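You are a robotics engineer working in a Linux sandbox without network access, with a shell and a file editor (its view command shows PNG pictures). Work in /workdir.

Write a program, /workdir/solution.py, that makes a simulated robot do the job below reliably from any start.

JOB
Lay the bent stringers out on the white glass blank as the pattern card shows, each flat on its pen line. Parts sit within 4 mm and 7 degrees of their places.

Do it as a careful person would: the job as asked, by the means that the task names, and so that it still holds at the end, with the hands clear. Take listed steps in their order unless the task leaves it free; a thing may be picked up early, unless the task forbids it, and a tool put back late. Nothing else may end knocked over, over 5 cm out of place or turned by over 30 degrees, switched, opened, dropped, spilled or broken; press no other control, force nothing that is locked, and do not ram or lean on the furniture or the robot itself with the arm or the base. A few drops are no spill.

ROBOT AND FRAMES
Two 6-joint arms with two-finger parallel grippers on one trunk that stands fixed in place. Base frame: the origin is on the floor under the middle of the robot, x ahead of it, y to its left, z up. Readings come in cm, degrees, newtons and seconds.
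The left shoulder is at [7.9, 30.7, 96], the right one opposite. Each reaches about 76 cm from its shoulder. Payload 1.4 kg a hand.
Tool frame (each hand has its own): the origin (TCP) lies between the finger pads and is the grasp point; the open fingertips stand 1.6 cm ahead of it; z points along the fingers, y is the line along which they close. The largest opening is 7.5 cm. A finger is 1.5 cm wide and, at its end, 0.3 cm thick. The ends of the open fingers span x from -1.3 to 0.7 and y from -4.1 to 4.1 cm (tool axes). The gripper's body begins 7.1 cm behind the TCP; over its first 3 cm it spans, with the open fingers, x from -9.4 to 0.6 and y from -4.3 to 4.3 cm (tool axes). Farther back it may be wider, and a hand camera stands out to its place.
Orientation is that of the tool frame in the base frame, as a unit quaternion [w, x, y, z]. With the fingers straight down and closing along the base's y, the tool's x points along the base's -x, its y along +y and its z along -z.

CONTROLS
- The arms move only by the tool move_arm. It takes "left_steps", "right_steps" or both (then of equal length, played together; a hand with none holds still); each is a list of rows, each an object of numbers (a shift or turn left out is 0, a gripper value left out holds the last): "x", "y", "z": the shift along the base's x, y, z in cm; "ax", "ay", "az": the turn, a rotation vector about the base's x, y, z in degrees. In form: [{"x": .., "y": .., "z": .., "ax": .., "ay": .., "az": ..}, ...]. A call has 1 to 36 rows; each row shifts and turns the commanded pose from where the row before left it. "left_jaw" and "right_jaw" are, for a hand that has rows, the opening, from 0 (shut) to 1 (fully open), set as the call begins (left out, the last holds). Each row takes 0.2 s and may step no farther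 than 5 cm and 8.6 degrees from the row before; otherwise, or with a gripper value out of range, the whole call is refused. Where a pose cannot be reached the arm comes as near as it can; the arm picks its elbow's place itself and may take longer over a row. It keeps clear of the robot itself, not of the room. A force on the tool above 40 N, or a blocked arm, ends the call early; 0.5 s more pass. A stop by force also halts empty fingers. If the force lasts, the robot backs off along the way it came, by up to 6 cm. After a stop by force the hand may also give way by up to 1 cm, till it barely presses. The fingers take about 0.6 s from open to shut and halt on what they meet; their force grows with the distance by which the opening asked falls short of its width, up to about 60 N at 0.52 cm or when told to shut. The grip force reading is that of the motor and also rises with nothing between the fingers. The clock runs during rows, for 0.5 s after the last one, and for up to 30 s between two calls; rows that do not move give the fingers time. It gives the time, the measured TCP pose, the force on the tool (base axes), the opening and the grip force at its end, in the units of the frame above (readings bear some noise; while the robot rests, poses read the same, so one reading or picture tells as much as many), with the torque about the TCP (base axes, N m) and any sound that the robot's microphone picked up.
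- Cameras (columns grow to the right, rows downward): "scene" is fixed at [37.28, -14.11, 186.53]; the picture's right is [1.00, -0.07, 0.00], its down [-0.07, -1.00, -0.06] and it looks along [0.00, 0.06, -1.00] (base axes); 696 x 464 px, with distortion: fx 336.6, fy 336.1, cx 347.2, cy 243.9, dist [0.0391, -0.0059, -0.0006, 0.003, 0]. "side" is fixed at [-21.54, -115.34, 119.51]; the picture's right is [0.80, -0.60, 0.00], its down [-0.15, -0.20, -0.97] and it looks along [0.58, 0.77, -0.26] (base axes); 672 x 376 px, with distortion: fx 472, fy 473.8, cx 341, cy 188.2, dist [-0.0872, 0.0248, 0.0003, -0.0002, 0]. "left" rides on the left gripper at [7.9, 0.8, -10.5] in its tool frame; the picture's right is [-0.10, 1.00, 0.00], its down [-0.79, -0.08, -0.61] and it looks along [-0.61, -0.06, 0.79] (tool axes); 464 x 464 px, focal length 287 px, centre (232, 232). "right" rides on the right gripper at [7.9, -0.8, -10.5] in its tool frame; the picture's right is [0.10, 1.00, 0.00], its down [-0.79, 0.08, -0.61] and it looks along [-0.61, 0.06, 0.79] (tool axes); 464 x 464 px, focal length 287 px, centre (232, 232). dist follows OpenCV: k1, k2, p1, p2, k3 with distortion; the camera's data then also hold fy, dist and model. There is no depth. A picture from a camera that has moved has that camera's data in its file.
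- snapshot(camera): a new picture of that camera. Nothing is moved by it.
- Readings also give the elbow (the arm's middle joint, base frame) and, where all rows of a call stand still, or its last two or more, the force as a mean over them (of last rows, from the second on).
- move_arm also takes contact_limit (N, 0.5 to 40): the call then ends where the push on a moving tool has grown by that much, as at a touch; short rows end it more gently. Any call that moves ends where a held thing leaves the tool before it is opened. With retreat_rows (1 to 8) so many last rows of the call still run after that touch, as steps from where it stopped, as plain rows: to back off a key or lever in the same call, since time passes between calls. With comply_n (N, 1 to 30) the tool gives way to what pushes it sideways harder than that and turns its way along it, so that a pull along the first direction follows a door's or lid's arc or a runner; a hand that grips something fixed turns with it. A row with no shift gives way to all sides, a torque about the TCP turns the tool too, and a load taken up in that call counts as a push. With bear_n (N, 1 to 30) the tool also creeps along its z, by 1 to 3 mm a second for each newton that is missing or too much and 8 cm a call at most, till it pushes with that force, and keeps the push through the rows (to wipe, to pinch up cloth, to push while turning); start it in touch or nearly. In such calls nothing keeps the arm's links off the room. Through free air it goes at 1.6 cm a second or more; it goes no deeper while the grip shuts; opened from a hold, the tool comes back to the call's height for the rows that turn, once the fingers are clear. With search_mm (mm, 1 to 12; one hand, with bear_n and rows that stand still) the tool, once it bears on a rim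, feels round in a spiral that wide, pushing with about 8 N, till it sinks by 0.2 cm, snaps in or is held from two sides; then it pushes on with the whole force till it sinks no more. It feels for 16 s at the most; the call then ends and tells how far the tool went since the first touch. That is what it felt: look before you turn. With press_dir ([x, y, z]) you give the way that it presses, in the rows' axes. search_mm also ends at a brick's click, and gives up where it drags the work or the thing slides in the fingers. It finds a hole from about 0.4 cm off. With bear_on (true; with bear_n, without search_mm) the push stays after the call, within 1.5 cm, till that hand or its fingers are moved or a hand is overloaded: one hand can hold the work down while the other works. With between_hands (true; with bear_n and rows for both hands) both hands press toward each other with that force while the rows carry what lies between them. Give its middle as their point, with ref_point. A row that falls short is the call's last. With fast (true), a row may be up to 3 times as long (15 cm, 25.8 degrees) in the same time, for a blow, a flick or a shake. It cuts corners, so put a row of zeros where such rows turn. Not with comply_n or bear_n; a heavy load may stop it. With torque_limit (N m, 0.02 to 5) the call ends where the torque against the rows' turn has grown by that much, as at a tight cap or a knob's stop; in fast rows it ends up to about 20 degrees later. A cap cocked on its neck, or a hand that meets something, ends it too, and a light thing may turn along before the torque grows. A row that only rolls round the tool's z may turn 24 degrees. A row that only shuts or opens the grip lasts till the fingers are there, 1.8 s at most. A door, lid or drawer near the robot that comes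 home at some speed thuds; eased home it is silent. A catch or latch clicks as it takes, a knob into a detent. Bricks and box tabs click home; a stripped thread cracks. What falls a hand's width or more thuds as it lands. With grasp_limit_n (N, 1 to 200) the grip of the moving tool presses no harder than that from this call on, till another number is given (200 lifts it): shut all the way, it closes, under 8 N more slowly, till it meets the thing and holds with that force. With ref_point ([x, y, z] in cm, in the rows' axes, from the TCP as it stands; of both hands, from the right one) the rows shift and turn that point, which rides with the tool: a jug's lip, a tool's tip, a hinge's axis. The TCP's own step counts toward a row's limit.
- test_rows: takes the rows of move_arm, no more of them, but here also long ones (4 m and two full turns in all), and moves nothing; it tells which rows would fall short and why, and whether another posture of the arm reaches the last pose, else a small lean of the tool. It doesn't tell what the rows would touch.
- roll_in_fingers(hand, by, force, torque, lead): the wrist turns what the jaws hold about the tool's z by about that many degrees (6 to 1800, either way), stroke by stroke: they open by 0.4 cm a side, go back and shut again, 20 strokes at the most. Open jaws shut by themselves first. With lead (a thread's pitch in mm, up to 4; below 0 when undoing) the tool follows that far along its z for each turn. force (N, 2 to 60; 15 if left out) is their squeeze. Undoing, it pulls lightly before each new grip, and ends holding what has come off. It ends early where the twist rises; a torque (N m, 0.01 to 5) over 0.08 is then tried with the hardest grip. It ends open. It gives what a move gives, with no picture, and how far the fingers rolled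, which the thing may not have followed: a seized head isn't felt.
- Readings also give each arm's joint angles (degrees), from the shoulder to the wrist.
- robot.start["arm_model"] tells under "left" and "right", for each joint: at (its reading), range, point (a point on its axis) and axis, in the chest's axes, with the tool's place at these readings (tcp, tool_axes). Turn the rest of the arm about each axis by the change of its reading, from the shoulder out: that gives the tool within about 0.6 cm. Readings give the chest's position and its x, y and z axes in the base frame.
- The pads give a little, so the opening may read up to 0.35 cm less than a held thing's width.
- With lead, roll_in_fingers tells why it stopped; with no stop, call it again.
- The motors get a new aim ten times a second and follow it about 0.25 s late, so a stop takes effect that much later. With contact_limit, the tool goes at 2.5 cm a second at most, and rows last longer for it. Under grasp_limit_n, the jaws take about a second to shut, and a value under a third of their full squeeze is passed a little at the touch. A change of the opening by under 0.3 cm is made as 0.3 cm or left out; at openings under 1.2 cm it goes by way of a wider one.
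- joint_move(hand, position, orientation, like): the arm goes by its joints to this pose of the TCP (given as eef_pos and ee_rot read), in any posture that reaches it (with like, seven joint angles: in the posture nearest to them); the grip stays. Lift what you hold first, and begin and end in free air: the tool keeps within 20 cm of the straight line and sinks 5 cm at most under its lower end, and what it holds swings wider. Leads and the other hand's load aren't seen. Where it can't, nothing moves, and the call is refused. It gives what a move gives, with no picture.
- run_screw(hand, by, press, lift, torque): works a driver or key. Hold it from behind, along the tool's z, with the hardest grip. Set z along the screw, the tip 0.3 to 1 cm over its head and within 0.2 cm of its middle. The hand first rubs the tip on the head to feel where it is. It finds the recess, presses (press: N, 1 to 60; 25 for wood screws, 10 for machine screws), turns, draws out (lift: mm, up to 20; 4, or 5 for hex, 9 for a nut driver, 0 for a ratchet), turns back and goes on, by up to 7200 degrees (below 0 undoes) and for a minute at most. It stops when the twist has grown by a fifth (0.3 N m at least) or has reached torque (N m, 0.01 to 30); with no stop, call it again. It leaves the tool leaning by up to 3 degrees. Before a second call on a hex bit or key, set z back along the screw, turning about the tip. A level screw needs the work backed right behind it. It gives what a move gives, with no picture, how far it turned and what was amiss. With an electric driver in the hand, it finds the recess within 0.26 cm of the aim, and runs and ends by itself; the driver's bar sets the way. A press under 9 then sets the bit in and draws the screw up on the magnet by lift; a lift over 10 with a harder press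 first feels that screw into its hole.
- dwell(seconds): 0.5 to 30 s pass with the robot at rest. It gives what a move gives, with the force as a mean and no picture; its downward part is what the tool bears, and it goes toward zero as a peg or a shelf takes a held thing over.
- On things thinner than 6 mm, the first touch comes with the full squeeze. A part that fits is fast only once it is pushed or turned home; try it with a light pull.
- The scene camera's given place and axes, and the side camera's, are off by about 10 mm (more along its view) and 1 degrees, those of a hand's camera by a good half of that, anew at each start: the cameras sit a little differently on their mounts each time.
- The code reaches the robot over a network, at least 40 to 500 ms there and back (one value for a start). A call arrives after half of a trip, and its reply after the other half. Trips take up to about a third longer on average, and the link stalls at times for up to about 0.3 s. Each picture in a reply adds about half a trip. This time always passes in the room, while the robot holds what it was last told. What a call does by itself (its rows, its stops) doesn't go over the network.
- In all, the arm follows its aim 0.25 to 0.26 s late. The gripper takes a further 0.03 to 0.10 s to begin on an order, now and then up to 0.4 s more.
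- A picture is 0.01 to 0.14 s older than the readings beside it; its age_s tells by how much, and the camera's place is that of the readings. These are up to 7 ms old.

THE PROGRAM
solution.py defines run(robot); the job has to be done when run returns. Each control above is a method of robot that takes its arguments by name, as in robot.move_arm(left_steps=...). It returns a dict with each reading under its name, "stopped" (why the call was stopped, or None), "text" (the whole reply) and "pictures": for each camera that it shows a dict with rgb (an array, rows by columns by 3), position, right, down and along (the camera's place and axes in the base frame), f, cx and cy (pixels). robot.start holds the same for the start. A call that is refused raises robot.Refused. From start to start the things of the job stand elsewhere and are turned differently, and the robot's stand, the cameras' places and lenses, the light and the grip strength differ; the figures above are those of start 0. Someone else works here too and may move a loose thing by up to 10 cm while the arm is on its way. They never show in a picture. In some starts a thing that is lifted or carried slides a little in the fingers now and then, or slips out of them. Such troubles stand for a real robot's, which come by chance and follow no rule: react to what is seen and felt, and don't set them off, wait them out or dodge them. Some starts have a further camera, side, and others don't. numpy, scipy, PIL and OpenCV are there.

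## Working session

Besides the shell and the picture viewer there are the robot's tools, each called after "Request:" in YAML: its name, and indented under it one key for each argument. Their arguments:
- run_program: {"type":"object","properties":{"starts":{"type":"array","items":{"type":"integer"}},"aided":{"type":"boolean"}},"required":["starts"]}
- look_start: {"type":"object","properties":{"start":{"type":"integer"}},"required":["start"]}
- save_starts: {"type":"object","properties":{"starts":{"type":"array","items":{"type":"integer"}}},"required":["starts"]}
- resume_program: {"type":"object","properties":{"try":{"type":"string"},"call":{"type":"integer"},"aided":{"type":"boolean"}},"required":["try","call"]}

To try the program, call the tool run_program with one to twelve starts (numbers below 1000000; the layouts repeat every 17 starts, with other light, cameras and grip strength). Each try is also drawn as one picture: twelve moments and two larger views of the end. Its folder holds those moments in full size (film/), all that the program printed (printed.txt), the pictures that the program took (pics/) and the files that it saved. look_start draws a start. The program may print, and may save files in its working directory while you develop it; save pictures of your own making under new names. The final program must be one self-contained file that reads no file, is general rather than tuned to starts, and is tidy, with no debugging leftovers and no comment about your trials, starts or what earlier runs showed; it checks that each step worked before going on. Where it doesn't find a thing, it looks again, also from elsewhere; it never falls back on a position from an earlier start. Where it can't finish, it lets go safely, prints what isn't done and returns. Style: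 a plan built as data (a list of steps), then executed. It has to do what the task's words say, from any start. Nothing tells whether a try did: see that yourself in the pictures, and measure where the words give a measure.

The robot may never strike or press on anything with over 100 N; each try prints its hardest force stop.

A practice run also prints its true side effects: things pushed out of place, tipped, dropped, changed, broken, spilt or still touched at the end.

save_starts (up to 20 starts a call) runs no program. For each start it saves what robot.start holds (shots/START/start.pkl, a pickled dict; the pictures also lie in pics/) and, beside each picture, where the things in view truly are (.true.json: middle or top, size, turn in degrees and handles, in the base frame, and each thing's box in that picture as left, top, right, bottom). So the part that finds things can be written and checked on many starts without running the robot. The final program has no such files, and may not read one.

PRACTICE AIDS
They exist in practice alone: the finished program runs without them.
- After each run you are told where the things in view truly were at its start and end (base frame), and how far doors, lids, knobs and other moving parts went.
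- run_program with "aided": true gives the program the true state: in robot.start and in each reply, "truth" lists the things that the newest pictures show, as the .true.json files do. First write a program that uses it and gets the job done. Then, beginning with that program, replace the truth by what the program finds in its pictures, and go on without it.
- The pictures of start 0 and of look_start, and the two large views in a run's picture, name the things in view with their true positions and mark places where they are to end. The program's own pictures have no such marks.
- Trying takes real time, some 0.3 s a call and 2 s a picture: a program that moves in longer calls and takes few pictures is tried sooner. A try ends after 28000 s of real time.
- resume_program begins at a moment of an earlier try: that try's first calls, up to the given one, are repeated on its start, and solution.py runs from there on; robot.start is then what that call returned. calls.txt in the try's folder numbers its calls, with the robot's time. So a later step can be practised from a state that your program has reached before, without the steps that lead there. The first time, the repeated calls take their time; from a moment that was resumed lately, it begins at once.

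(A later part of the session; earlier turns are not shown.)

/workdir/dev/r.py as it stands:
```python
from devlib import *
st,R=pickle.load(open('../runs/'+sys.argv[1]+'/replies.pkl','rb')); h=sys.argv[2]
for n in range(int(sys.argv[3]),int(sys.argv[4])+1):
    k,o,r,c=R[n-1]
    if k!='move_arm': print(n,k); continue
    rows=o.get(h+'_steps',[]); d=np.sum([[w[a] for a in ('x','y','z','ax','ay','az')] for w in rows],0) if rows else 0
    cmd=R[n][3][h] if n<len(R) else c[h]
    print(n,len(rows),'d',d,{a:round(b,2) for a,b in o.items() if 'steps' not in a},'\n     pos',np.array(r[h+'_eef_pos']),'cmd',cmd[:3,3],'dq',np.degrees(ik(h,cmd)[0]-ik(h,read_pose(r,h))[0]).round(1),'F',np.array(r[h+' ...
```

```bash
cd /workdir/dev && grep -n "" ../runs/026_start35/debug.txt | sed -n '85,135p' | cut -c1-210; python3 r.py 026_start35 left 584 592 | cut -c1-260; python3 r.py 026_start35 right 582 588 | cut -c1-260; tail -32 ../runs/026_start35/calls.txt | head -14 | cut -c1-300
```

```text
85:[401]   hover v66 share 0.96 off [0.14 0.12 1.88] ang 0.5 grip [ 2.07 -1.94  0.6 ] n [ 0.49 -0.01  0.87] F [ 3. -1.  1.] sl 1 [30 27]/[30 28]
86:[404]   hover v67 share 0.97 off [-0.05  0.12  0.07] ang 0.3 grip [ 2.17 -1.95  0.53] n [ 0.5  -0.01  0.87] F [-5.  4.  2.] sl 1 [24 11]/[25 11]
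87:[409]   laid v68 share 0.97 [0.03 0.14] 12
88:[409] STEP look again for missing stringers
89:[470] PARTS 12 30 
90:[470] STEP fetch stringers from under the blank
91:[475] blank [45.6 -1.2 75. ] roll -0 out 0.9 | [-0.   0.9  0.4] [ 1. -0. -0.] F[-1. -0.  2.] | [-0.1 -1.   0.9] [-1.  0. -0.] F[-3. -0.  2.] 
92:[476] blank [45.6 -1.2 75. ] roll -0 out 0.9 | [-0.1  0.9  0.4] [ 0.  0. -0.] F[-3.  0.  1.] | [ 0.  -1.   0.5] [-0.  0. -0.] F[-2. -0.  1.] 
93:[477] blank [45.6 -1.2 75. ] roll -0 out 0.9 | [-0.2  0.9  0. ] [0. 0. 0.] F[-4.  2.  1.] | [ 0.1 -0.9  0. ] [-0. -0. -0.] F[-1.  0.  2.] 
94:[478] blank [45.6 -1.2 75. ] roll -0 out -0.0 | [-0.2  0.2  0.1] [-0.  0. -0.] F[-3.  1.  2.] | [-0.1 -0.6 -0.1] [-0. -0.  0.] F[-0. -5.  5.] 
95:[479] blank [45.6 -1.2 75. ] roll -0 out -1.0 | [-0.2 -0.2 -0. ] [1. 1. 0.] F[-5.  6.  5.] | [-0.1  0.3 -0.1] [-1. -0.  0.] F[-6. -5.  5.] 
96:[480] blank [45.6 -1.2 75. ] roll -0 out -2.0 | [-0.3 -0.4 -0.1] [2. 1. 0.] F[-3. 10. 10.] | [-0.2  0.4 -0.1] [-2.  0.  0.] F[-5. -9.  8.] 
97:[481] blank [45.6 -1.2 75. ] roll -0 out -3.0 | [-0.3 -0.5 -0.1] [3. 1. 1.] F[-2. 15. 15.] | [-0.2  0.6 -0.2] [-3. -0.  0.] F[  5. -10.  10.] 
98:[482] blank [45.6 -1.2 75. ] roll -0 out -4.0 | [-0.3 -0.5 -0.1] [3. 1. 1.] F[-3. 15. 13.] | [-0.3  0.6 -0.1] [-3. -0.  0.] F[  7. -13.  13.] 
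99:[483] blank [45.6 -1.2 75. ] roll -0 out -5.0 | [-0.3 -0.7 -0. ] [3. 1. 0.] F[-2. 19. 13.] | [-0.3  0.7 -0.1] [-3.  0.  0.] F[  6. -17.  11.] 
100:[484] blank [45.6 -1.2 76.5] roll -4 out -5.0 | [-0.2 -0.5 -0.5] [3. 0. 1.] F[-1. 13. -1.] | [ 0.4  0.9 -1.2] [-1. -1.  1.] F[  3. -14.  -5.] 
101:[485] blank [45.6 -1.2 76.5] roll -4 out -5.0 | [ 0.3 -0.5 -0.4] [ 2. -0.  1.] F[-7. 14. -4.] | [ 0.5  0.8 -0.2] [-1. -2.  0.] F[  7. -13.  -4.] 
102:[486] blank [44.8 -3.9 76.9] roll -6 out -5.0 | [ 0.3 -0.4 -0.3] [ 2. -1. -0.] F[ 5. 11. -7.] | [ 0.   1.  -0.1] [ 0.  0. -1.] F[  9. -10.  -5.] 
103:[487] blank [43.9 -6.5 77. ] roll -6 out -5.0 | [-0.3 -0.7 -0.1] [ 1.  1. -0.] F[-0. 14. -7.] | [0.1 0.8 0.1] [ 0. -0.  0.] F[  9. -11.  -2.] 
104:[488] blank [43.1 -9.2 77. ] roll -6 out -5.0 | [-0.5 -0.7  0.2] [ 0.  1. -1.] F[-4. 16. -4.] | [-0.1  0.7  0. ] [-0. -0.  0.] F[  8. -13.  -4.] 
105:[489] blank [ 42.2 -11.8  77. ] roll -6 out -5.0 | [-0.3 -0.7  0.2] [ 0.  1. -0.] F[-7. 15. -4.] | [0.2 0.8 0.1] [-0. -0.  0.] F[  6. -11.  -4.] 
106:[490] blank [ 41.4 -14.5  77.2] roll -5 out -5.0 | [ 0.5 -1.1  0. ] [-1. -1. -1.] F[-8. 17. -4.] | [ 0.5  0.3 -0.2] [-1. -1.  0.] F[  5. -12.  -3.] 
107:[491] blank [ 40.6 -17.2  77.4] roll -4 out -5.0 | [ 0.5 -0.8  0.3] [-1. -1. -1.] F[-7. 18. -3.] | [ 0.1  0.5 -0.3] [-1. -0.  1.] F[  4. -11.  -4.] 
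108:[492] blank [ 39.7 -19.8  77.5] roll -3 out -5.0 | [ 0.1 -0.6 -0.1] [ 0. -0. -0.] F[-8. 17. -4.] | [ 0.2  0.8 -0. ] [ 0. -0.  1.] F[  2. -12.  -5.] 
109:[493] blank [ 38.9 -22.5  77.7] roll -2 out -5.0 | [ 0.  -0.7 -0.1] [-0.  0. -0.] F[-5. 15. -3.] | [ 0.2  0.7 -0. ] [ 0. -1.  1.] F[  2. -10.  -3.] 
110:[494] blank [ 38.1 -25.1  78. ] roll -0 out -5.0 | [ 0.6 -0.7  0.1] [ 0. -1. -1.] F[-7. 18. -3.] | [-0.2  0.6  0. ] [ 0. -0.  1.] F[-4. -8. -2.] 
111:[495] blank [ 38.1 -25.1  78. ] roll -0 out -5.0 | [ 0.1 -0.7  0. ] [ 0. -0.  0.] F[ 2.  8. -3.] | [0.1 0.7 0.1] [ 0. -0.  1.] F[ -2. -10.  -3.] 
112:[496] blank [ 38.1 -25.1  76.3] roll 0 out -5.0 | [-0.4 -0.4  0.8] [ 1.  1. -0.] F[-0. 10. -2.] | [-0.3  1.   1. ] [1. 0. 0.] F[  0. -10.  -2.] 
113:[497] blank [ 38.1 -25.1  76.3] roll 0 out -5.0 | [-0.4 -0.4  0.5] [1. 1. 0.] F[ 0. 10. -0.] | [-0.3  1.   0.7] [1. 0. 0.] F[  0. -10.  -2.] 
114:[498] blank [ 38.1 -25.1  76.3] roll 0 out -5.0 | [-0.4 -0.3  0.3] [1. 1. 0.] F[-1. 10.  3.] | [-0.3  1.   0.5] [1. 0. 0.] F[  0. -11.  -2.] 
115:[499] blank [ 38.1 -25.1  76.3] roll 0 out -5.0 | [-0.4 -0.3  0.3] [1. 1. 0.] F[-4. 17.  8.] | [-0.3  1.   0.3] [1. 0. 0.] F[  0. -12.   1.] 
116:[500] blank [ 38.1 -25.1  76.3] roll 0 out 0.9 | [ 0.4  0.6 -0.4] [-1.  0.  0.] F[ 5. -5. -2.] | [-1.3 -0.7  0.1] [ 1.  1. -1.] F[ 3. -1. -2.] 
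117:[515] find blank [ 37.8  -25.13  76.3 ] 0.6091264093440548
118:[515]    weak blank [11 30]/[26 32] slack 3 mv 0.3
119:[515] PARTS 13 6 red[38.5 -7.2 74.4]1.00
120:[532] PARTS 14 8 red[37.1 -3.5 74.4]1.00
121:[535] PICK v85 red [37.1 -3.5 74.4] ->1 right cost 0.2 open 1.7 pr True z [-0. -0. -1.] share 0.97 moved 0.02 0.2 t=1079
122:[540]   shut w 0.18 off [-0.02 -0.11  0.12] F [6. 4. 6.]
123:[544]   hover v86 share 0.95 off [-0.45 -0.11  2.27] ang 0.9 grip [ 0.11 -1.46  1.35] n [ 0.01 -0.01  1.  ] F [-2. -1.  1.] sl 1 [24 20]/[24 20]
124:[549]   hover v87 share 0.95 off [ 0.02  0.01 -0.07] ang 0.6 grip [ 0.16 -1.46  1.35] n [ 0.   -0.01  1.  ] F [1. 0. 1.] sl 1 [18  6]/[20  6]
125:[554]   laid v88 share 0.97 [0.1  0.68] 13
126:[556] PICK v89 red [38.6 -7.2 74.3] ->3 right cost 0.3 open 1.7 pr True z [-0.    0.01 -1.  ] share 0.97 moved 0.08 1.5 t=1108
127:[561]   shut w 0.18 off [ 0.01 -0.15  0.06] F [ 3. -1. 11.]
128:[565]   hover v90 share 0.95 off [-0.26 -0.03  2.48] ang 4.7 grip [0.15 1.48 1.4 ] n [-0.05  0.01 -1.  ] F [-0.  0.  2.] sl 1 [26 10]/[26 10]
129:[570]   hover v91 share 0.95 off [-0.08 -0.15 -0.07] ang 0.9 grip [0.15 1.48 1.38] n [-0.05  0.   -1.  ] F [-3. -1.  1.] sl 3 [21  0]/[25  0]
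130:[574]   hover v92 share 0.95 off [0.2  0.16 0.04] ang 0.6 grip [0.13 1.48 1.36] n [-0.05 -0.01 -1.  ] F [-1. -1. -1.] sl 1 [22  0]/[28  0]
131:[578]   hover v93 share 0.95 off [-0.2  -0.07 -0.03] ang 0.6 grip [0.16 1.48 1.38] n [-0.05 -0.   -1.  ] F [ 1.  1. -2.] sl 1 [22  0]/[26  0]
132:[582]   hover v94 share 0.95 off [ 0.02  0.   -0.01] ang 0.3 grip [0.14 1.48 1.38] n [-0.05 -0.   -1.  ] F [ 1.  0. -0.] sl 1 [20  0]/[26  0]
133:[587]   laid v95 share 0.97 [0.08 0.21] 14
134:[587] STEP put the blank back
135:[588] short left [ 38.6  -12.51  83.91] [ 36.84 -15.17  83.  ]
584 0 d 0 {} 
     pos [21.13 46.83 95.67] cmd [20.99 46.69 96.05] dq [ 0.1 -0.6 -0.3  0.8 -0.3 -0.6] F [0. 0. 0.] w 7.47 q [-48.  -1.   0. 111.  69.  89.  -2.] 
585 0 d 0 {} 
     pos [21.13 46.82 95.67] cmd [20.99 46.69 96.05] dq [ 0.2 -0.6 -0.3  0.8 -0.3 -0.6] F [ 1. -0.  1.] w 7.47 q [-48.  -1.   0. 111.  69.  89.  -2.] 
586 0 d 0 {'grasp_limit_n': 200.0, 'right_jaw': 1.0} 
     pos [21.13 46.82 95.67] cmd [20.99 46.69 96.05] dq [ 0.2 -0.6 -0.3  0.8 -0.3 -0.6] F [0. 0. 0.] w 7.47 q [-48.  -1.   0. 111.  69.  89.  -2.] 
587 snapshot
588 33 d [ 15.59 -62.2  -12.54 -22.81 -14.87 -46.05] {'left_jaw': 1.0} 
     pos [ 38.6  -12.51  83.91] cmd [ 38.6  -12.51  83.91] dq [0. 0. 0. 0. 0. 0.] F [-2.  2.  2.] w 7.47 q [45. 47.  0. 77. 28. 76. 52.] 
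589 16 d [-2.02 -3.   -0.4  -2.27  1.11 -1.51] {'left_jaw': 1.0} 
     pos [31.77 -4.43 86.72] cmd [31.77 -4.43 86.72] dq [0. 0. 0. 0. 0. 0.] F [-0.  3.  1.] w 7.47 q [47. 33.  0. 89. 46. 85. 54.] 
590 17 d [  4.81 -11.08  -3.21 -19.38  -4.53  -5.76] {'left_jaw': 1.0} 
     pos [31.84 -4.45 86.75] cmd [31.84 -4.45 86.75] dq [0. 0. 0. 0. 0. 0.] F [ 3. -1. -1.] w 7.47 q [47. 33.  0. 89. 46. 85. 54.] 
591 8 d [  4.74 -11.06  -3.24 -19.4   -4.24  -4.75] {'left_jaw': 1.0} 
     pos [31.84 -4.45 86.75] cmd [31.84 -4.45 86.75] dq [0. 0. 0. 0. 0. 0.] F [ 2. -1. -1.] w 7.47 q [47. 33.  0. 89. 46. 85. 54.] 
592 12 d [  4.74 -11.06  -3.24 -19.43  -4.09  -4.76] {'left_jaw': 1.0} 
     pos [30.55 -3.76 87.84] cmd [30.55 -3.76 87.84] dq [0. 0. 0. 0. 0. 0.] F [-0.  2.  1.] w 7.47 q [48. 30.  0. 90. 48. 86. 54.] 
582 snapshot
583 2 d [0. 0. 0. 0. 0. 0.] {'grasp_limit_n': 18.0, 'right_jaw': 0.17} 
     pos [ 31.15 -18.88  77.98] cmd [ 31.35 -18.97  77.96] dq [-0.2  0.2 -0.3  0.1 -0.2  1. ] F [0. 0. 1.] w 1.29 q [ 30.  26.   0. 123.  35.  88. -59.] 
584 3 d [ 0.01  0.    1.21 -0.    0.    0.  ] {} 
     pos [ 31.06 -18.96  79.07] cmd [ 31.36 -18.97  79.17] dq [-0.2  0.1 -0.5  0.2 -0.1  0.8] F [-0. -0. -2.] w 1.29 q [ 30.  24.   0. 123.  38.  88. -60.] 
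585 3 d [-0.14  0.1   3.35  0.35  0.   -0.63] {} 
     pos [ 31.16 -18.8   82.37] cmd [ 31.22 -18.87  82.52] dq [-0.2 -0.1 -0.3  0.5  0.1  0.3] F [ 1. -0. -2.] w 1.29 q [ 30.  19.   0. 120.  44.  88. -59.] 
586 2 d [0. 0. 0. 0. 0. 0.] {'grasp_limit_n': 200.0, 'right_jaw': 1.0} 
     pos [ 31.03 -18.89  82.55] cmd [ 31.22 -18.87  82.52] dq [-0.3  0.2 -0.3 -0.   0.2  0.3] F [ 1.  1. -2.] w 7.47 q [ 30.  19.   0. 120.  45.  88. -59.] 
587 snapshot
588 0 d 0 {'left_jaw': 1.0} 
     pos [ 31.05 -18.88  82.58] cmd [ 31.22 -18.87  82.52] dq [-0.2  0.3 -0.3 -0.   0.2  0.3] F [ 1. -0. -1.] w 7.47 q [ 30.  19.   0. 120.  45.  88. -59.] 
581 1102.1 s move_arm
582 1102.5 s snapshot
583 1104.4 s move_arm
584 1105.9 s move_arm
585 1107.3 s move_arm
586 1109.1 s move_arm
587 1109.4 s snapshot
588 1116.7 s move_arm
589 1119.3 s move_arm
590 1120.4 s move_arm
591 1121.4 s move_arm
592 1123.2 s move_arm
593 1124.2 s move_arm
594 1125.2 s move_arm
```

```bash
cd /workdir/dev && grep -n "" ../runs/026_start43/debug.txt | grep -v "hover\|shut" | sed -n '1,135p' | cut -c1-200
```

```text
1:[0] STEP move the hands aside
2:[2] STEP find the blank and the slabs
3:[3] STEP survey the table
4:[64] PARTS 14 30 bla[ 46.6 -14.5  75.2]1.00 bla[48.9 18.7 75.8]0.99 bla[54.2 20.7 75.1]0.99 gre[ 41.7 -31.3  74.9]1.00 gre[ 33.4 -32.7  74.8]1.00 bla[ 53.6 -34.4  74.9]0.76 red[ 51.9 -36.8  75.8]1.0
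5:[64] STEP lay the stringers out
6:[67] PICK v0 black [ 46.6 -14.5  75.2] ->0 right cost 0.4 open 1.7 pr True z [-0.    0.02 -1.  ] share 0.98 moved 0.03 0.2 t=194
10:[84]   laid v3 share 0.98 [0.01 0.07] 1
11:[86] PICK v4 red [ 51.9 -11.8  74.4] ->7 right cost 1.2 open 1.7 pr True z [ 0.33  0.03 -0.94] share 0.96 moved 0.10 0.7 t=225
15:[105]   laid v7 share 0.97 [0.09 0.34] 2
16:[107] PICK v8 orange [34.1 10.8 75.9] ->12 right cost 1.0 open 1.7 pr False z [ 0.03  0.15 -0.99] share 0.97 moved 0.20 0.8 t=250
20:[127]   laid v11 share 0.97 [0.02 0.08] 3
21:[129] PICK v12 red [ 51.8 -36.8  75.8] ->1 right cost 1.1 open 1.2 pr True z [ 0.12 -0.11 -0.99] share 0.97 moved 0.06 0.2 t=280
26:[152]   laid v16 share 0.97 [0.15 0.16] 4
27:[154] PICK v17 orange [41.9  9.3 75.8] ->9 right cost 1.1 open 1.7 pr False z [ 0.07  0.33 -0.94] share 0.97 moved 0.18 0.7 t=319
31:[177]   laid v20 share 0.97 [0.17 0.17] 5
32:[179] PICK v21 green [ 41.6 -31.3  74.9] ->8 right cost 1.3 open 1.7 pr False z [ 0.02 -0.03 -1.  ] share 0.98 moved 0.04 0.3 t=350
36:[196]   laid v24 share 0.98 [0.1  0.26] 6
37:[198] PICK v25 green [ 33.4 -32.7  74.8] ->11 right cost 1.4 open 1.7 pr True z [-0.01 -0.01 -1.  ] share 0.98 moved 0.04 0.2 t=376
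44:[225]   laid v31 share 0.98 [0.18 0.28] 7
45:[227]    weak right [26 41]/[27 54] slack 1 mv 0.5
46:[227] PICK v32 blue [ 53.2 -48.5  75.8] ->10 right cost 1.6 open 1.7 pr True z [-0.01 -0.01 -1.  ] share 0.97 moved 0.39 0.3 t=420
50:[250]   laid v35 share 0.97 [0.1  0.54] 8
51:[252] PICK v36 blue [ 48.3 -48.6  75.8] ->13 right cost 1.6 open 1.7 pr True z [-0.03  0.02 -1.  ] share 0.97 moved 0.08 1.6 t=460
55:[272]   laid v39 share 0.97 [0.18 0.12] 9
56:[275] PICK v40 black [48.9 18.8 75.8] ->2 left cost 3.2 open 1.2 pr True z [-0.19 -0.13 -0.97] share 0.98 moved 0.06 1.0 t=494
60:[292]   laid v43 share 0.98 [0.07 0.17] 10
61:[295] PICK v44 black [ 53.2 -34.   74.9] ->4 right cost 4.9 open 1.7 pr False z [ 0.  0. -1.] share 0.49 moved 0.54 1.8 t=533
62:[295] ## Trouble: the black stringer is not where it was
63:[303]    weak right [20 40]/[20 49] slack 1 mv 0.4
64:[303] PARTS 13 4 
65:[315] PARTS 13 6 
66:[318] PICK v55 black [54.2 20.7 75.1] ->None left cost 5.2 open 1.7 pr False z [ 0.22 -0.15 -0.96] share 0.96 moved 0.01 1.8 t=575
70:[338]   laid v58 share 0.97  10
71:[341] PICK v59 black [40.4 -0.9 74.3] ->6 right cost 0.3 open 1.7 pr True z [ 0. -0. -1.] share 0.98 moved 0.08 0.5 t=613
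75:[359]   laid v62 share 0.98 [0.11 0.22] 11
76:[359] STEP look again for missing stringers
77:[359] STEP fetch stringers from under the blank
78:[364] blank [ 38.8 -17.   75.1] roll 1 out 0.9 | [0.1 0.9 0.8] [ 1. -0. -0.] F[0. 1. 2.] | [-0.1 -1.1  0.5] [-1.  0. -0.] F[-4.  1.  2.] 
79:[365] blank [ 38.8 -17.   75.1] roll 1 out 0.9 | [0.  1.  0.6] [ 0. -0.  0.] F[ 1. -1.  2.] | [ 0.  -1.1  0.5] [-0.  0. -0.] F[-2.  0.  1.] 
80:[366] blank [ 38.8 -17.   75.1] roll 1 out 0.9 | [-0.1  1.1  0. ] [-0.  0.  0.] F[-0.  1.  4.] | [-0.1 -1.  -0. ] [-0.  0.  0.] F[-1. -0.  4.] 
81:[367] blank [ 38.8 -17.   75.1] roll 1 out -0.0 | [-0.3  0.7  0. ] [ 0.  1. -0.] F[-4.  9.  7.] | [-0.  -0.9 -0. ] [-2. -0.  1.] F[ 5. -7.  9.] 
82:[368] blank [ 38.8 -17.   75.1] roll 1 out -1.0 | [-0.2  0.1  0. ] [1. 1. 0.] F[-2.  7.  7.] | [-0.   0.2  0. ] [-1. -0.  0.] F[ 0. -4.  3.] 
83:[369] blank [ 38.8 -17.   75.1] roll 1 out -2.0 | [-0.2 -0.3  0. ] [2. 1. 0.] F[-4. 11. 10.] | [ 0.   0.4 -0. ] [-2. -0.  0.] F[  3. -10.   9.] 
84:[370] blank [ 38.8 -17.   75.1] roll 1 out -3.0 | [-0.2 -0.4  0. ] [3. 0. 0.] F[-4. 14. 11.] | [ 0.1  0.5 -0. ] [-3. -0.  0.] F[ -2. -11.   9.] 
85:[371] blank [ 38.8 -17.   75.1] roll 1 out -4.0 | [-0.2 -0.6 -0. ] [3. 0. 0.] F[ 6. 11. 16.] | [ 0.   0.6 -0.1] [-3. -0.  1.] F[  4. -18.  14.] 
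86:[372] blank [ 38.8 -17.   75.1] roll 1 out -5.0 | [-0.2 -0.6  0.1] [3. 0. 0.] F[ 6. 14. 14.] | [ 0.1  0.7 -0. ] [-4. -1.  0.] F[  3. -19.  13.] 
87:[373] blank [ 38.8 -17.   75.7] roll 0 out -5.0 | [-0.1 -0.6 -0.2] [ 2. -0.  1.] F[ 6. 10.  6.] | [ 0.2  0.7 -0.6] [-2. -1.  0.] F[ -0. -12.  -4.] 
88:[374] blank [ 38.8 -17.   75.7] roll 0 out -5.0 | [-0.1 -0.6 -0.2] [1. 0. 1.] F[ 5. 10.  7.] | [ 0.4  0.7 -0.2] [-2. -1.  0.] F[ -1. -11.  -5.] 
89:[375] blank [ 38.8 -14.   75.7] roll -0 out -5.0 | [-0.2 -1.4 -0.1] [-1.  1.  1.] F[5. 8. 2.] | [ 0.5 -0.  -0.2] [-2. -2.  1.] F[  5. -17.  -6.] 
90:[376] blank [ 38.8 -11.   75.7] roll -0 out -5.0 | [-0.2 -0.7 -0.1] [-0.  0. -0.] F[ 5. 10. -2.] | [-0.3  0.6 -0.1] [-2.  0. -0.] F[  5. -16.  -6.] 
91:[377] blank [38.8 -8.  76.9] roll 6 out -5.0 | [ 0.1 -0.1 -0.5] [ 1. -1. -1.] F[ 1. 12. -6.] | [-0.3  1.1  0.2] [-2.  1. -1.] F[  2. -15.  -5.] 
92:[378] blank [38.8 -5.  77. ] roll 6 out -5.0 | [ 0.3 -0.4 -0. ] [ 1. -1. -1.] F[ 6. 10. -5.] | [-0.1  0.8  0.2] [-2. -0. -1.] F[ -5. -16.  -4.] 
93:[379] blank [38.8 -2.  77. ] roll 6 out -5.0 | [ 0.2 -0.4 -0.1] [ 1. -1.  0.] F[ 5.  9. -4.] | [-0.1  0.8  0.1] [-1.  1. -1.] F[ -5. -14.  -3.] 
94:[380] blank [38.8  1.  77. ] roll 6 out -5.0 | [ 0.2 -0.4 -0.2] [ 2. -1. -0.] F[ 5. 11. -4.] | [-0.4  0.8  0.1] [-1.  1. -1.] F[ -4. -16.  -3.] 
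95:[381] blank [38.8  4.  77.3] roll 5 out -5.0 | [ 0.4 -0.4  0.1] [ 3. -1. -0.] F[ 5. 13. -4.] | [-0.3  0.9  0.1] [ 0.  1. -0.] F[ -4. -17.  -4.] 
96:[382] blank [38.8  7.  77.4] roll 3 out -5.0 | [ 0.3 -0.7  0. ] [ 2. -1. -0.] F[ 4. 12. -6.] | [-0.2  0.6  0. ] [ 0.  0. -0.] F[ -5. -17.  -4.] 
97:[383] blank [38.8 10.  77.7] roll 2 out -5.0 | [ 0.1 -0.8  0.1] [ 2. -0. -1.] F[ 4. 13. -5.] | [-0.2  0.5 -0. ] [0. 1. 0.] F[  3. -13.  -4.] 
98:[384] blank [38.8 10.  77.7] roll 2 out -5.0 | [ 0.1 -0.8  0.1] [ 2. -0. -0.] F[-4. 14. -3.] | [-0.2  0.6 -0. ] [-0.  1.  0.] F[ -2. -15.  -3.] 
99:[385] blank [38.8 10.  76.3] roll 0 out -5.0 | [ 0.  -0.8  1. ] [ 2. -0.  0.] F[-1. 13. -1.] | [0.  0.6 0.7] [ 0. -0.  0.] F[ -7. -18.  -2.] 
100:[386] blank [38.8 10.  76.3] roll 0 out -5.0 | [-0.  -0.8  0.7] [ 2. -0.  0.] F[ 0. 12. -0.] | [-0.   0.5  0.5] [0. 0. 0.] F[ -3. -16.  -2.] 
101:[387] blank [38.8 10.  76.3] roll 0 out -5.0 | [-0.  -0.8  0.6] [2. 0. 0.] F[-2. 14.  5.] | [-0.1  0.5  0.2] [-0.  0.  0.] F[ -4. -17.  -1.] 
102:[388] blank [38.8 10.  76.3] roll 0 out -5.0 | [-0.  -0.8  0.6] [2. 0. 0.] F[-2. 16.  5.] | [-0.1  0.5  0.1] [-0.  0. -0.] F[ -4. -16.   1.] 
103:[389] blank [38.8 10.  76.3] roll 0 out 0.9 | [ 0.1 -0.2  0.5] [-2. -0.  1.] F[ 2. -3.  5.] | [ 0.6 -0.9  0.1] [ 0.  0. -0.] F[-2. -1. -0.] 
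104:[404] find blank [39.07  9.45 76.3 ] 0.6971799071170501
105:[404]    weak blank [33 58]/[33 58] slack 1 mv 0.6
106:[404] PARTS 13 6 
107:[421] PARTS 14 8 bla[ 36.7 -12.   74.4]1.00
108:[423] PICK v79 black [ 36.7 -12.   74.4] ->4 right cost 0.3 open 1.7 pr True z [ 0.01  0.   -1.  ] share 0.98 moved 0.03 1.2 t=924
114:[449]   laid v84 share 0.98 [0.12 0.31] 12
115:[451] PICK v85 red [ 52.  -16.   74.3] ->5 right cost 1.2 open 1.7 pr True z [ 0.24 -0.13 -0.96] share 0.97 moved 0.13 0.7 t=964
119:[469]   laid v88 share 0.97 [0.05 0.11] 13
120:[471] PICK v89 red [46.6 -4.9 74.3] ->3 right cost 1.4 open 1.7 pr True z [ 0.07 -0.15 -0.99] share 0.97 moved 0.09 0.2 t=993
127:[502]   laid v95 share 0.97 [0.86 0.37] 13
128:[505] PICK v96 red [31.8 17.6 76.6] ->3 left cost 0.5 open 1.7 pr True z [ 0. -0. -1.] share 0.97 moved 1.23 1.1 t=1064
132:[522]   laid v99 share 0.97 [0.15 0.5 ] 14
133:[522] STEP put the blank back
134:[526]    weak left [23  2]/[34 11] slack 1 mv 0.0
135:[527] blank [38.9  9.8 76.5] roll 0 out 0.9 | [-0.1  1.   0.7] [ 0. -0.  0.] F[-3. -1.  2.] | [ 0.2 -1.1  0.5] [-1.  0.  0.] F[-1. -1.  2.] 
136:[528] blank [38.9  9.8 76.5] roll 0 out 0.9 | [0.  1.  0.6] [0. 0. 0.] F[-4. -2.  2.] | [-0.1 -1.2  0.2] [-0.  0.  0.] F[ 5.  2. -2.] 
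137:[529] blank [38.9  9.8 76.5] roll 0 out 0.9 | [-0.1  1.1 -0. ] [0. 0. 0.] F[-1. -0.  3.] | [ 0.1 -1.1  0.1] [-0. -0. -0.] F[-2. -1.  2.] 
138:[530] blank [38.9  9.8 76.5] roll 0 out -0.0 | [-0.2  0.3 -0.1] [ 0.  0. -0.] F[1. 1. 0.] | [ 0.  -0.1  0.2] [ 0. -0. -0.] F[-5. -3.  1.] 
139:[531] blank [38.9  9.8 76.5] roll 0 out -1.0 | [-0.2  0.1 -0.2] [ 2. -0. -1.] F[-0.  8.  5.] | [ 0.   0.4 -0. ] [-1. -0. -0.] F[-6. -7.  1.] 
140:[532] blank [38.9  9.8 76.5] roll 0 out -2.0 | [-0.2  0.  -0.3] [ 3.  0. -0.] F[-1. 12.  9.] | [-0.1  1.1 -0.1] [-1. -0.  0.] F[-5. -5.  0.] 
141:[533] blank [38.9  9.8 76.5] roll 0 out -3.0 | [-0.2 -0.1 -0.3] [ 3.  0. -0.] F[ 2. 15. 12.] | [-0.2  1.3 -0.3] [-2.  0. -0.] F[-3. -9.  1.] 
142:[534] blank [38.9  9.8 76.5] roll 0 out -4.0 | [-0.2 -0.2 -0.3] [ 3.  0. -0.] F[ 2. 19. 14.] | [-0.3  1.6 -0.6] [-3.  1. -0.] F[ -6. -12.   2.] 
143:[535] blank [38.9  9.8 76.5] roll 0 out -5.0 | [-0.2 -0.3 -0.2] [ 4.  0. -0.] F[-0. 22. 12.] | [-0.4  1.7 -0.8] [-3.  0. -0.] F[ -0. -11.   2.] 
144:[536] blank [38.9  9.8 77.7] roll 2 out -5.0 | [ 0.4 -0.7 -0.8] [ 1. -1.  0.] F[ 4. 12. -5.] | [-0.2  1.4 -1.6] [-3.  0. -1.] F[ 6. -7. -4.] 
145:[537] blank [38.9  9.8 77.7] roll 2 out -5.0 | [ 0.7 -1.2 -0.1] [ 0. -2.  0.] F[-2. 12. -5.] | [ 0.3  0.8 -0.8] [-2. -1. -1.] F[ 6. -8. -7.] 
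146:[538] blank [38.9  6.8 77.4] roll 3 out -5.0 | [-0.  -1.4  0.2] [-2. -0.  0.] F[-5. 13. -2.] | [-0.2  0.6 -0.1] [-2.  0. -0.] F[ 6. -9. -7.] 
147:[539] blank [38.9  3.8 77.3] roll 5 out -5.0 | [-0.3 -1.2  0.1] [-1.  1.  1.] F[-4. 15. -1.] | [-0.   0.9  0. ] [-1.  0.  0.] F[  5. -11.  -8.] 
148:[540] blank [38.9  0.9 77. ] roll 6 out -5.0 | [-0.1 -0.9 -0.1] [-0.  1.  0.] F[-5. 16. -2.] | [0.2 1.2 0.3] [-1. -1.  0.] F[  4. -11.  -6.] 
149:[541] blank [38.9 -2.1 77. ] roll 6 out -5.0 | [-0.3 -0.8 -0.1] [0. 1. 1.] F[-5. 16. -2.] | [0.7 1.3 0.2] [-0. -2.  1.] F[  4. -12.  -7.] 
150:[542] blank [38.9 -5.1 77. ] roll 6 out -5.0 | [-0.2 -0.9 -0.3] [ 0.  1. -0.] F[-6. 15. -1.] | [0.2 1.2 0.2] [-0. -1.  1.] F[ -2. -12.  -6.] 
151:[543] blank [38.8 -8.1 76.9] roll 6 out -5.0 | [-0.  -0.9 -0.1] [ 0.  0. -0.] F[-0. 14. -2.] | [0.3 1.2 0.2] [ 0. -1.  1.] F[  4. -13.  -7.] 
152:[544] blank [ 38.8 -11.1  75.7] roll -0 out -5.0 | [-0.  -0.1 -0.3] [ 3. -0.  1.] F[ 1. 14.  2.] | [-0.   2.1  0.4] [4. 0. 1.] F[  1. -11.  -6.] 
153:[545] blank [ 38.8 -14.1  75.7] roll 0 out -5.0 | [-0.2  2.3 -0.5] [8. 1. 0.] F[-2. 33. 18.] | [-0.3  3.6  1.1] [ 7.  1. -1.] F[ 5. -2. -4.] 
154:[546] ## Trouble: the arm stopped: stopped in row 4 (left hand): the force on the tool passed its limit at 40 N (the readings are from after the stop); the commanded pose is now the measured one
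155:[562] find blank [ 38.08 -11.56  74.8 ] 0.8793372072243031
156:[562] PARTS 14 6 bla[ 44.3 -17.1  75. ]1.00 bla[44.6 -5.1 75. ]1.00 bla[32.6 -3.1 75.2]0.98 gre[ 38.5 -18.9  75.1]1.00 gre[38.7 -2.8 75.2]1.00 red[ 30.8 -12.8  75.2]1.00 red[46.1 -3.2 75.1]1.00 re
157:[567] blank [ 38.1 -11.5  75. ] roll 0 out 0.9 | [-0.1  0.2  0.7] [-1. -0. -0.] F[-3.  0.  2.] | [-0.1 -1.   0.6] [-1. -0.  0.] F[-1. -0.  1.] 
158:[568] blank [ 38.1 -11.5  75. ] roll 0 out 0.9 | [0.  0.2 0.7] [-1. -0. -0.] F[-4.  3.  2.] | [-0.1 -0.8  0.6] [-0.  0.  0.] F[-4. -0.  1.] 
159:[569] blank [ 38.1 -11.5  75. ] roll 0 out 0.9 | [0.1 0.2 0.1] [-1.  0.  0.] F[-3.  1.  4.] | [-0.1 -0.7  0. ] [-0.  0.  0.] F[-4. -2.  6.] 
160:[570] blank [ 38.1 -11.5  75. ] roll 0 out -0.0 | [-0.1  0.   0.1] [0. 1. 0.] F[-3.  7.  7.] | [-0.1 -0.5  0. ] [-2.  1. -0.] F[ 4. -8. 11.] 
161:[571] blank [ 38.1 -11.5  75. ] roll 0 out -1.0 | [-0.2 -0.1  0.1] [2. 0. 0.] F[-1. 10. 11.] | [-0.   0.3  0.1] [-1.  0.  0.] F[-0. -6.  5.] 
162:[572] blank [ 38.1 -11.5  75. ] roll 0 out -2.0 | [-0.1 -0.4  0.1] [3. 0. 0.] F[-2. 12. 10.] | [-0.1  0.4  0.1] [-2.  0.  0.] F[  2. -11.  12.] 
163:[573] blank [ 38.1 -11.5  75. ] roll 0 out -3.0 | [-0.2 -0.5  0.1] [3. 0. 0.] F[ 3. 14. 13.] | [-0.   0.5  0. ] [-4.  0.  0.] F[ -1. -14.  11.] 
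164:[574] blank [ 38.1 -11.5  75. ] roll 0 out -4.0 | [-0.2 -0.6  0.1] [ 3. -0.  0.] F[ 7. 14. 12.] | [-0.   0.6  0. ] [-3. -0.  0.] F[ -2. -18.  13.] 
165:[575] blank [ 38.1 -11.5  75. ] roll 0 out -5.0 | [-0.2 -0.7  0.1] [3. 0. 0.] F[-3. 22. 14.] | [-0.   0.7  0.1] [-3. -0.  0.] F[  2. -22.  12.] 
166:[576] blank [ 38.1 -11.5  75.7] roll -0 out -5.0 | [-0.1 -0.6 -0.4] [ 2. -0.  1.] F[ 6. 10.  3.] | [ 0.2  0.6 -0.5] [-3. -0. -0.] F[  1. -14.  -4.] 
167:[577] blank [ 38.1 -11.5  75.7] roll -0 out -5.0 | [-0.  -0.6 -0.3] [ 1. -0.  1.] F[-2. 15. -3.] | [ 0.4  0.7 -0.1] [-3. -1. -0.] F[  3. -14.  -6.] 
168:[578] blank [ 38.5 -14.3  75.7] roll 0 out -5.0 | [ 0.2 -0.5 -0.3] [ 0. -0. -0.] F[-5. 18. -2.] | [0.5 0.8 0.3] [-2. -1.  0.] F[ -4. -13.  -2.] 
169:[579] blank [ 38.8 -17.   75.7] roll 0 out -5.0 | [-0.3 -0.7  0.1] [-0.  1. -0.] F[-6. 19. -3.] | [0.6 0.7 0.1] [-2. -2.  1.] F[ -5. -13.  -2.] 
170:[580] blank [ 38.8 -17.   75.7] roll 0 out -5.0 | [-0.3 -0.7 -0. ] [-0.  1.  0.] F[-5. 20. -2.] | [0.3 0.6 0. ] [-2. -1.  1.] F[ -1. -14.  -1.] 
171:[581] blank [ 38.8 -17.   74.8] roll 0 out -5.0 | [-0.2 -0.7  0.8] [-0.  1.  0.] F[-2. 16. -2.] | [-0.   0.6  0.6] [-2. -0.  1.] F[ -2. -13.  -2.] 
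172:[582] blank [ 38.8 -17.   74.8] roll 0 out -5.0 | [-0.3 -0.6  0.6] [0. 1. 0.] F[-4. 17. -1.] | [-0.1  0.7  0.4] [-2.  0.  0.] F[ -1. -13.  -2.] 
173:[583] blank [ 38.8 -17.   74.8] roll 0 out -5.0 | [-0.3 -0.6  0.5] [0. 1. 0.] F[-0. 17.  3.] | [-0.1  0.7  0.3] [-2.  0.  0.] F[  1. -14.   4.] 
174:[584] blank [ 38.8 -17.   74.8] roll 0 out -5.0 | [-0.3 -0.6  0.4] [ 0.  1. -0.] F[-1. 16.  9.] | [-0.1  0.7  0.3] [-2.  0.  0.] F[  2. -16.   3.] 
175:[585] blank [ 38.8 -17.   74.8] roll 0 out 0.9 | [0.1 0.1 0.2] [-3.  2.  0.] F[ 1. -1. -1.] | [-0.8 -0.2  0.1] [ 1.  0. -1.] F[-2.  1.  0.] 
176:[601] find blank [ 39.07 -16.8   74.8 ] 0.8886888188458985
177:[601]    weak blank [ 62 125]/[ 62 143] slack 1 mv 0.4
178:[601] PARTS 15 6 bla[32.7 -9.  75.1]0.98 red[46.2 -8.2 75. ]1.00 red[31.1 -6.9 75.2]1.00 bla[ 33.4 -19.1  75.1]0.57
179:[601] STEP check the pattern
180:[614] PARTS 15 6 bla[ 33.3 -19.1  75. ]0.52
181:[614] CHECK 0 
182:[623] PARTS 15 4 bla[ 33.3 -19.1  74.8]0.65
183:[625] PICK v126 orange [ 40.6 -16.4  75. ] ->12 right cost 0.2 open 1.7 pr True z [-0.  0. -1.] share 0.97 moved 0.01 0.0 t=1578
188:[646]   laid v130 share 0.97 [0.1  0.12] 1
189:[648] PICK v131 red [ 46.5 -24.   74.9] ->7 right cost 0.3 open 1.7 pr True z [ 0.    0.01 -1.  ] share 0.97 moved 0.01 0.2 t=1628
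194:[672]   laid v135 share 0.97 [0.11 1.11] 2
195:[674] PICK v136 red [46.2 -8.2 75. ] ->1 right cost 0.3 open 1.7 pr True z [ 0. -0. -1.] share 0.97 moved 0.01 0.3 t=1686
200:[695]   laid v140 share 0.97 [0.11 0.23] 3
201:[697] PICK v141 green [ 39.5 -24.4  75. ] ->11 right cost 0.3 open 1.7 pr True z [ 0.  0. -1.] share 0.98 moved 0.01 0.2 t=1741
205:[717]   laid v144 share 0.98 [0.06 0.19] 4
206:[719] PICK v145 black [ 45.2 -22.3  74.9] ->6 right cost 0.3 open 1.7 pr True z [-0.01  0.   -1.  ] share 0.98 moved 0.03 0.2 t=1784
211:[742]   laid v149 share 0.98 [0.05 0.06] 5
```

```bash
cd /workdir/dev && grep -v "hover\|\] blank" ../runs/026_start36/debug.txt | cut -c1-190 | sed 's/ t=.*//; s/ open.*share/ sh/' 
```

```text
[0] STEP move the hands aside
[2] STEP find the blank and the slabs
[3] STEP survey the table
[64] PARTS 17 30 bla[57.4 30.6 75.8]1.00 bla[57.8 33.3 75.8]0.99 bla[55.5 39.7 75.8]0.94 gre[ 57.2 -14.9  74.4]1.00 gre[ 53.2 -15.2  74.3]0.98 red[ 53.4 -27.1  75.8]1.00 red[ 40.6 -31.5  75.
[64] STEP lay the stringers out
[66] PICK v0 red [ 40.6 -31.5  75.6] ->5 right cost 0.7 sh 0.96 moved 0.03 0.2
[73]   shut w 0.21 off [0.11 0.12 0.08] F [ 1.  3. 10.]
[85]   laid v3 share 0.97 [0.08 0.16] 1
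[88] PICK v4 orange [51.2 20.7 75.8] ->9 left cost 0.9 sh 0.97 moved 0.03 0.1
[93]   shut w 0.21 off [0.07 0.06 0.27] F [-6.  1.  1.]
[105]   laid v7 share 0.97 [0.17 0.7 ] 2
[107] PICK v8 orange [43.2 21.6 75.9] ->12 left cost 1.0 sh 0.97 moved 0.03 0.4
[113]   shut w 0.21 off [-0.01 -0.01  0.14] F [-2.  0. -0.]
[131]   laid v12 share 0.97 [0.12 0.05] 3
[134] PICK v13 red [ 34.9 -24.9  74.8] ->7 right cost 1.2 sh 0.97 moved 0.02 1.1
[139]   shut w 0.21 off [ 0.07 -0.52  0.02] F [-4. -2. 10.]
[148]    weak blank [28 80]/[28 81] slack 1 mv 1.3
[149] ## Trouble: the arm fell short of its pose
[152] ## Trouble: the arm fell short of its pose
[160]    weak blank [39 86]/[39 87] slack 1 mv 1.1
[160] PARTS 19 3 bla[ 62.5 -13.4  76.2]0.68 red[54.6 -8.5 75.3]0.95 bla[ 62.3 -12.7  76.4]0.16
[162] PICK v19 red [54.7 -8.7 75.2] ->7 right cost 1.6 sh 0.97 moved 0.24 1.1
[168]   shut w 0.21 off [0.21 0.53 0.07] F [4. 2. 7.]
[177]    weak blank [16 25]/[25 49] slack 3 mv 0.0
[181]    weak blank [14 26]/[27 45] slack 3 mv 0.0
[185]    weak blank [12 26]/[25 51] slack 3 mv 0.0
[185] ## Trouble: the blank is not where it was
[188] ## Trouble: the arm fell short of its pose
[197] PARTS 19 4 red[56.3 -7.6 75. ]1.00
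[199] PICK v27 red [56.4 -7.6 75. ] ->7 right cost 1.8 sh 0.97 moved 0.03 0.2
[205]   shut w 0.21 off [ 0.11 -0.28  0.37] F [5. 0. 7.]
[219]   laid v30 share 0.97 [0.13 1.46] 4
[221] PICK v31 blue [ 48.1 -38.   75.9] ->10 right cost 1.4 sh 0.97 moved 0.07 0.4
[227]   shut w 0.21 off [0.09 0.15 0.26] F [-6.  1.  6.]
[243]   laid v35 share 0.97 [0.14 0.76] 5
[246] PICK v36 black [57.2 30.6 75.8] ->0 left cost 2.0 sh 0.97 moved 0.18 0.3
[251]   shut w 0.21 off [-0.02  0.07  0.07] F [-0. -0.  2.]
[267]   laid v40 share 0.98 [0.17 0.2 ] 6
[270] PICK v41 red [ 53.4 -27.1  75.8] ->3 right cost 2.2 sh 0.97 moved 0.02 0.3
[275]   shut w 0.21 off [0.01 0.1  0.06] F [-1.  1.  1.]
[288]   laid v44 share 0.97 [0.11 0.17] 7
[290] PICK v45 blue [ 52.7 -38.6  76.1] ->13 right cost 3.7 sh 0.96 moved 0.05 1.0
[295]   shut w 0.21 off [-0.12  0.17  0.24] F [2. 0. 9.]
[314]   laid v50 share 0.94 [0.43 0.73] 7
[316] PICK v51 blue [56.5 -0.6 75. ] ->13 right cost 3.3 sh 0.93 moved 0.02 0.8
[321]   shut w 0.21 off [0.08 0.26 0.18] F [1. 0. 6.]
[335]   laid v54 share 0.94 [0.08 0.85] 8
[337] PICK v55 green [ 57.2 -14.8  74.4] ->11 right cost 1.5 sh 0.98 moved 0.11 0.6
[342]   shut w 0.21 off [ 0.24 -0.06  0.08] F [-9. -2.  6.]
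[364]   laid v60 share 0.98 [0.2 0.5] 9
[366] PICK v61 green [ 53.2 -15.2  74.3] ->None right cost 4.9 sh 0.98 moved 0.04 0.2
[371]   shut w 0.21 off [ 0.05 -0.09  0.16] F [ 4.  2. 10.]
[384]   laid v64 share 0.98  9
[387] PICK v65 green [ 37.4 -13.2  74.3] ->8 left cost 1.3 sh 0.98 moved 0.06 0.2
[392]   shut w 0.21 off [-0.08 -0.14  0.09] F [-5.  7.  7.]
[404]   laid v68 share 0.98 [0.22 1.39] 10
[412] PARTS 19 4 bla[57.8 33.2 75.8]1.00 bla[54.8 39.3 74.9]0.68 bla[59.6 34.7 75.1]0.41
[414] PICK v73 black [57.9 33.3 75.8] ->4 left cost 2.6 sh 0.98 moved 0.11 1.0
[419]   shut w 0.21 off [ 0.1  -0.01  0.56] F [-1. -1.  1.]
[433]   laid v77 share 0.98 [0.23 0.4 ] 11
[441] PARTS 18 4 bla[54.8 39.3 74.9]0.95
[443] PICK v82 black [55.  39.3 74.9] ->2 left cost 1.9 sh 0.97 moved 0.14 1.1
[449]   shut w 0.21 off [-0.07  0.07  0.07] F [-0.  0.  2.]
[471]   laid v87 share 0.98 [0.12 0.56] 12
[480] PARTS 16 4 
[492] PARTS 17 6 bla[57.4 -9.9 74.5]0.58
[500] PARTS 17 4 bla[ 57.4 -10.   74.3]0.31
[503] PICK v102 black [59.5 34.8 75. ] ->None left cost 11.6 sh 0.80 moved 0.15 1.8
[509]   shut w 0.00 off [ 0.03 -0.25  0.29] F [ 1. -1.  1.]
[509] ## Trouble: the fingers do not hold the black stringer; they are 0.00 cm apart
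[519] PARTS 17 4 bla[59.4 32.4 75.1]0.13
[527] PARTS 16 4 
[539] PARTS 16 6 
[542] PICK v117 black [57.4 -9.8 74.3] ->None right cost 12.8 sh 0.00 moved 0.19 1.9
[542] ## Trouble: the black stringer is not where it was
[550] PARTS 15 4 
[562] PARTS 16 6 bla[ 57.4 -10.   74.4]0.38
[570] PARTS 16 4 bla[ 57.4 -10.1  74.6]0.54
[572] PICK v132 black [57.5 -9.9 74.6] ->None right cost 11.7 sh 0.16 moved 0.17 1.0
[578]   shut w 0.00 off [-0.06 -0.    0.12] F [-6. -0.  2.]
[578] ## Trouble: the fingers do not hold the black stringer; they are 0.00 cm apart
[588] PARTS 16 4 bla[ 57.5 -10.   74.2]0.25
[597] PARTS 15 4 bla[57.6 16.8 75.1]0.38
[609] PARTS 17 6 bla[59.8 34.6 75. ]0.72 bla[46.8 37.  76.8]0.54 ora[51.1 11.5 75.2]0.72 bla[58.5 24.6 75.2]0.24
[611] PICK v147 black [59.5 34.7 75. ] ->None left cost 10.6 sh 0.80 moved 0.31 1.0
[619]   shut w 0.00 off [-0.07 -0.06  0.01] F [ 1. -0.  0.]
[619] ## Trouble: the fingers do not hold the black stringer; they are 0.00 cm apart
[629] PARTS 18 4 bla[59.3 32.3 75.1]0.48 bla[58.8 28.4 75.3]0.24
[637] PARTS 18 4 ora[54.1 28.  76.1]0.85
[649] PARTS 21 6 bla[59.3 26.4 76.6]0.90 ora[54.2 23.3 76.1]0.99 ora[52.1 19.  76.2]0.82 bla[59.7 29.  76.5]0.49 ora[41.  21.  76.9]0.71 red[43.1 20.5 76.6]0.15
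[657] PARTS 19 4 
[669] PARTS 15 6 
[677] PARTS 14 4 bla[59.8 34.6 75. ]0.26
[689] PARTS 19 6 bla[59.8 34.6 74.9]0.62 ora[52.4 11.5 75.4]0.92 bla[58.4 24.8 75.3]0.31 red[49.5 12.2 76. ]0.43 bla[57.7 16.9 75.3]0.23 ora[56.5 10.8 74.8]0.14
[697] PARTS 19 4 bla[58.5 24.8 75.1]0.25
[705] PARTS 17 4 
[717] PARTS 15 6 bla[58.8 20.3 77. ]0.17
[720] PICK v196 black [57.4 -9.8 74.2] ->None right cost 12.6 sh 0.01 moved 0.17 2.9
[720] ## Trouble: the black stringer is not where it was
[728] PARTS 14 4 
[740]    weak blank [30 13]/[30 27] slack 1 mv 0.6
[740]    weak blank [26 30]/[35 31] slack 1 mv 0.6
[740] PARTS 15 6 bla[57.4 -9.9 74.6]0.41
[748] PARTS 14 4 
[760] PARTS 14 6 
[769] PARTS 13 4 
[781] PARTS 15 6 bla[55.6 35.9 76.8]0.55 bla[57.9 19.8 75.3]0.27
[783] PICK v227 green [49.7  7.8 75.2] ->8 left cost 0.5 sh 0.98 moved 0.08 0.5
[792]   shut w 0.21 off [ 0.14 -0.35  0.4 ] F [ 2. -2.  9.]
[812]   laid v232 share 0.98 [0.3  0.37] 11
[814] PICK v233 green [50.   8.3 75.1] ->8 left cost 0.5 sh 0.98 moved 0.06 0.1
[822]   shut w 0.21 off [ 0.16 -0.17  0.26] F [-8.  4.  4.]
[836]   laid v236 share 0.98 [0.1  0.63] 12
[844] PARTS 14 4 bla[59.6 34.7 75.3]0.40
[852] PARTS 13 4 
[864] PARTS 14 6 bla[57.9 19.8 75.4]0.59
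[872] PARTS 14 4 bla[57.9 20.1 75.4]0.32
[874] PICK v255 black [57.8 20.1 75.4] ->None left cost 11.2 sh 0.74 moved 0.07 0.7
[883]   shut w 0.00 off [-0.22 -0.13  0.09] F [-2.  0.  1.]
[883] ## Trouble: the fingers do not hold the black stringer; they are 0.00 cm apart
[893] PARTS 13 4 
[905] PARTS 14 6 bla[57.6 16.7 75. ]0.21
[913] PARTS 13 4 
[925] PARTS 13 6 
[925] STEP look again for missing stringers
[986]    weak right [14 21]/[24 43] slack 3 mv 0.0
[986]    weak right [ 1 41]/[15 59] slack 3 mv 0.0
[986] PARTS 14 30 bla[57.9 19.9 75. ]0.49
[995] PARTS 13 4 
[1007] PARTS 14 6 bla[57.3 16.8 75.4]0.15
[1015] PARTS 13 4 
[1027] PARTS 13 6 
[1027] STEP fetch stringers from under the blank
[1045] ## Trouble: the arm stopped: stopped in row 4 (left hand): the arm was blocked (hand on something outside); the commanded pose is now the measured one
[1061] find blank [48.87 -1.38 74.8 ] 0.8780507638595745
[1061] PARTS 13 6 
[1078]    weak right [ 2 27]/[ 2 52] slack 1 mv 0.0
[1078] PARTS 13 8 
[1081] PICK v312 green [48.4 -9.1 75.2] ->11 right cost 0.3 sh 0.98 moved 0.04 0.1
[1089]   shut w 0.21 off [0.09 0.35 0.26] F [4. 4. 9.]
[1100] ## Trouble: the arm fell short of its pose
[1103] ## Trouble: the arm fell short of its pose
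[1111] PARTS 13 3 gre[48.8 -9.4 75.1]1.00
[1113] PICK v318 green [48.8 -9.3 75.1] ->11 right cost 0.3 sh 0.97 moved 0.05 0.4
[1119]   shut w 0.21 off [0.19 0.42 0.28] F [-7. -2.  7.]
[1143] ## Trouble: the arm fell short of its pose
[1151] PARTS 13 4 gre[48.8 -9.3 75.1]1.00
[1153] PICK v328 green [48.9 -9.2 75.1] ->11 right cost 0.5 sh 0.98 moved 0.06 0.4
[1159]   shut w 0.21 off [0.13 0.35 0.22] F [ 3.  1. 11.]
[1174]   laid v332 share 0.98 [0.08 0.29] 11
[1177] PICK v333 black [43.4  4.6 75.2] ->2 left cost 0.9 sh 0.98 moved 0.04 0.2
[1185]   shut w 0.21 off [-0.12 -0.14  0.3 ] F [-6.  3.  6.]
[1197]   laid v336 share 0.98 [0.09 0.37] 12
[1241] find blank [ 41.84 -24.3   76.3 ] 0.6606045000732109
[1241] PARTS 14 6 red[42.7 -8.4 74.4]1.00
[1258] PARTS 15 8 bla[42.4 -2.9 74.3]1.00
[1261] PICK v353 black [42.4 -3.  74.3] ->6 right cost 0.3 sh 0.97 moved 0.06 0.8
[1266]   shut w 0.21 off [0.18 0.33 0.05] F [-3. -2.  8.]
[1279]   laid v356 share 0.97 [0.17 1.33] 13
[1281] PICK v357 red [42.7 -8.4 74.4] ->1 right cost 0.2 sh 0.97 moved 0.11 0.5
[1286]   shut w 0.21 off [ 0.02 -0.04  0.07] F [-4. -4.  8.]
[1300]   laid v360 share 0.97 [0.11 0.6 ] 14
[1300] STEP put the blank back
[1301] short left [45.77 -7.99 83.84] [ 42.17 -14.48  82.98]
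[1302] short left [ 39.58 -11.9   84.53] [ 42.17 -14.48  82.98]
[1303] short left [ 39.88 -11.7   87.54] [ 42.17 -14.48  82.98]
[1303] ## Trouble: the left arm cannot get to its pose
[1304] short left [ 39.92 -11.84  87.53] [ 42.17 -14.48  82.98]
[1305] short left [ 40.17 -11.41  83.64] [ 42.17 -14.48  82.98]
[1306] short left [ 40.2  -11.28  87.96] [ 42.17 -14.48  82.98]
[1306] ## Trouble: the left arm cannot get to its pose
[1307] short left [ 40.19 -11.34  87.98] [ 42.17 -14.48  82.98]
[1308] short left [ 40.61 -11.88  83.3 ] [ 42.17 -14.48  82.98]
[1309] short left [ 40.19 -11.48  87.61] [ 42.17 -14.48  82.98]
[1309] ## Trouble: the left arm cannot get to its pose
[1309] ## Not done: put the blank back
[1309] STEP check the pattern
[1323] PARTS 15 6 
[1323] CHECK 14 0:0.17/0 1:0.04/0 2:0.20/0 3:0.26/1 4:0.23/0 5:0.09/0 6:0.09/1 7:0.15/1 8:0.11/0 9:0.15/0 10:0.14/1 11:0.14/0 12:0.08/0 13:0.10/1
[1325] END 14 [ 41.69 -24.23  76.45]
```

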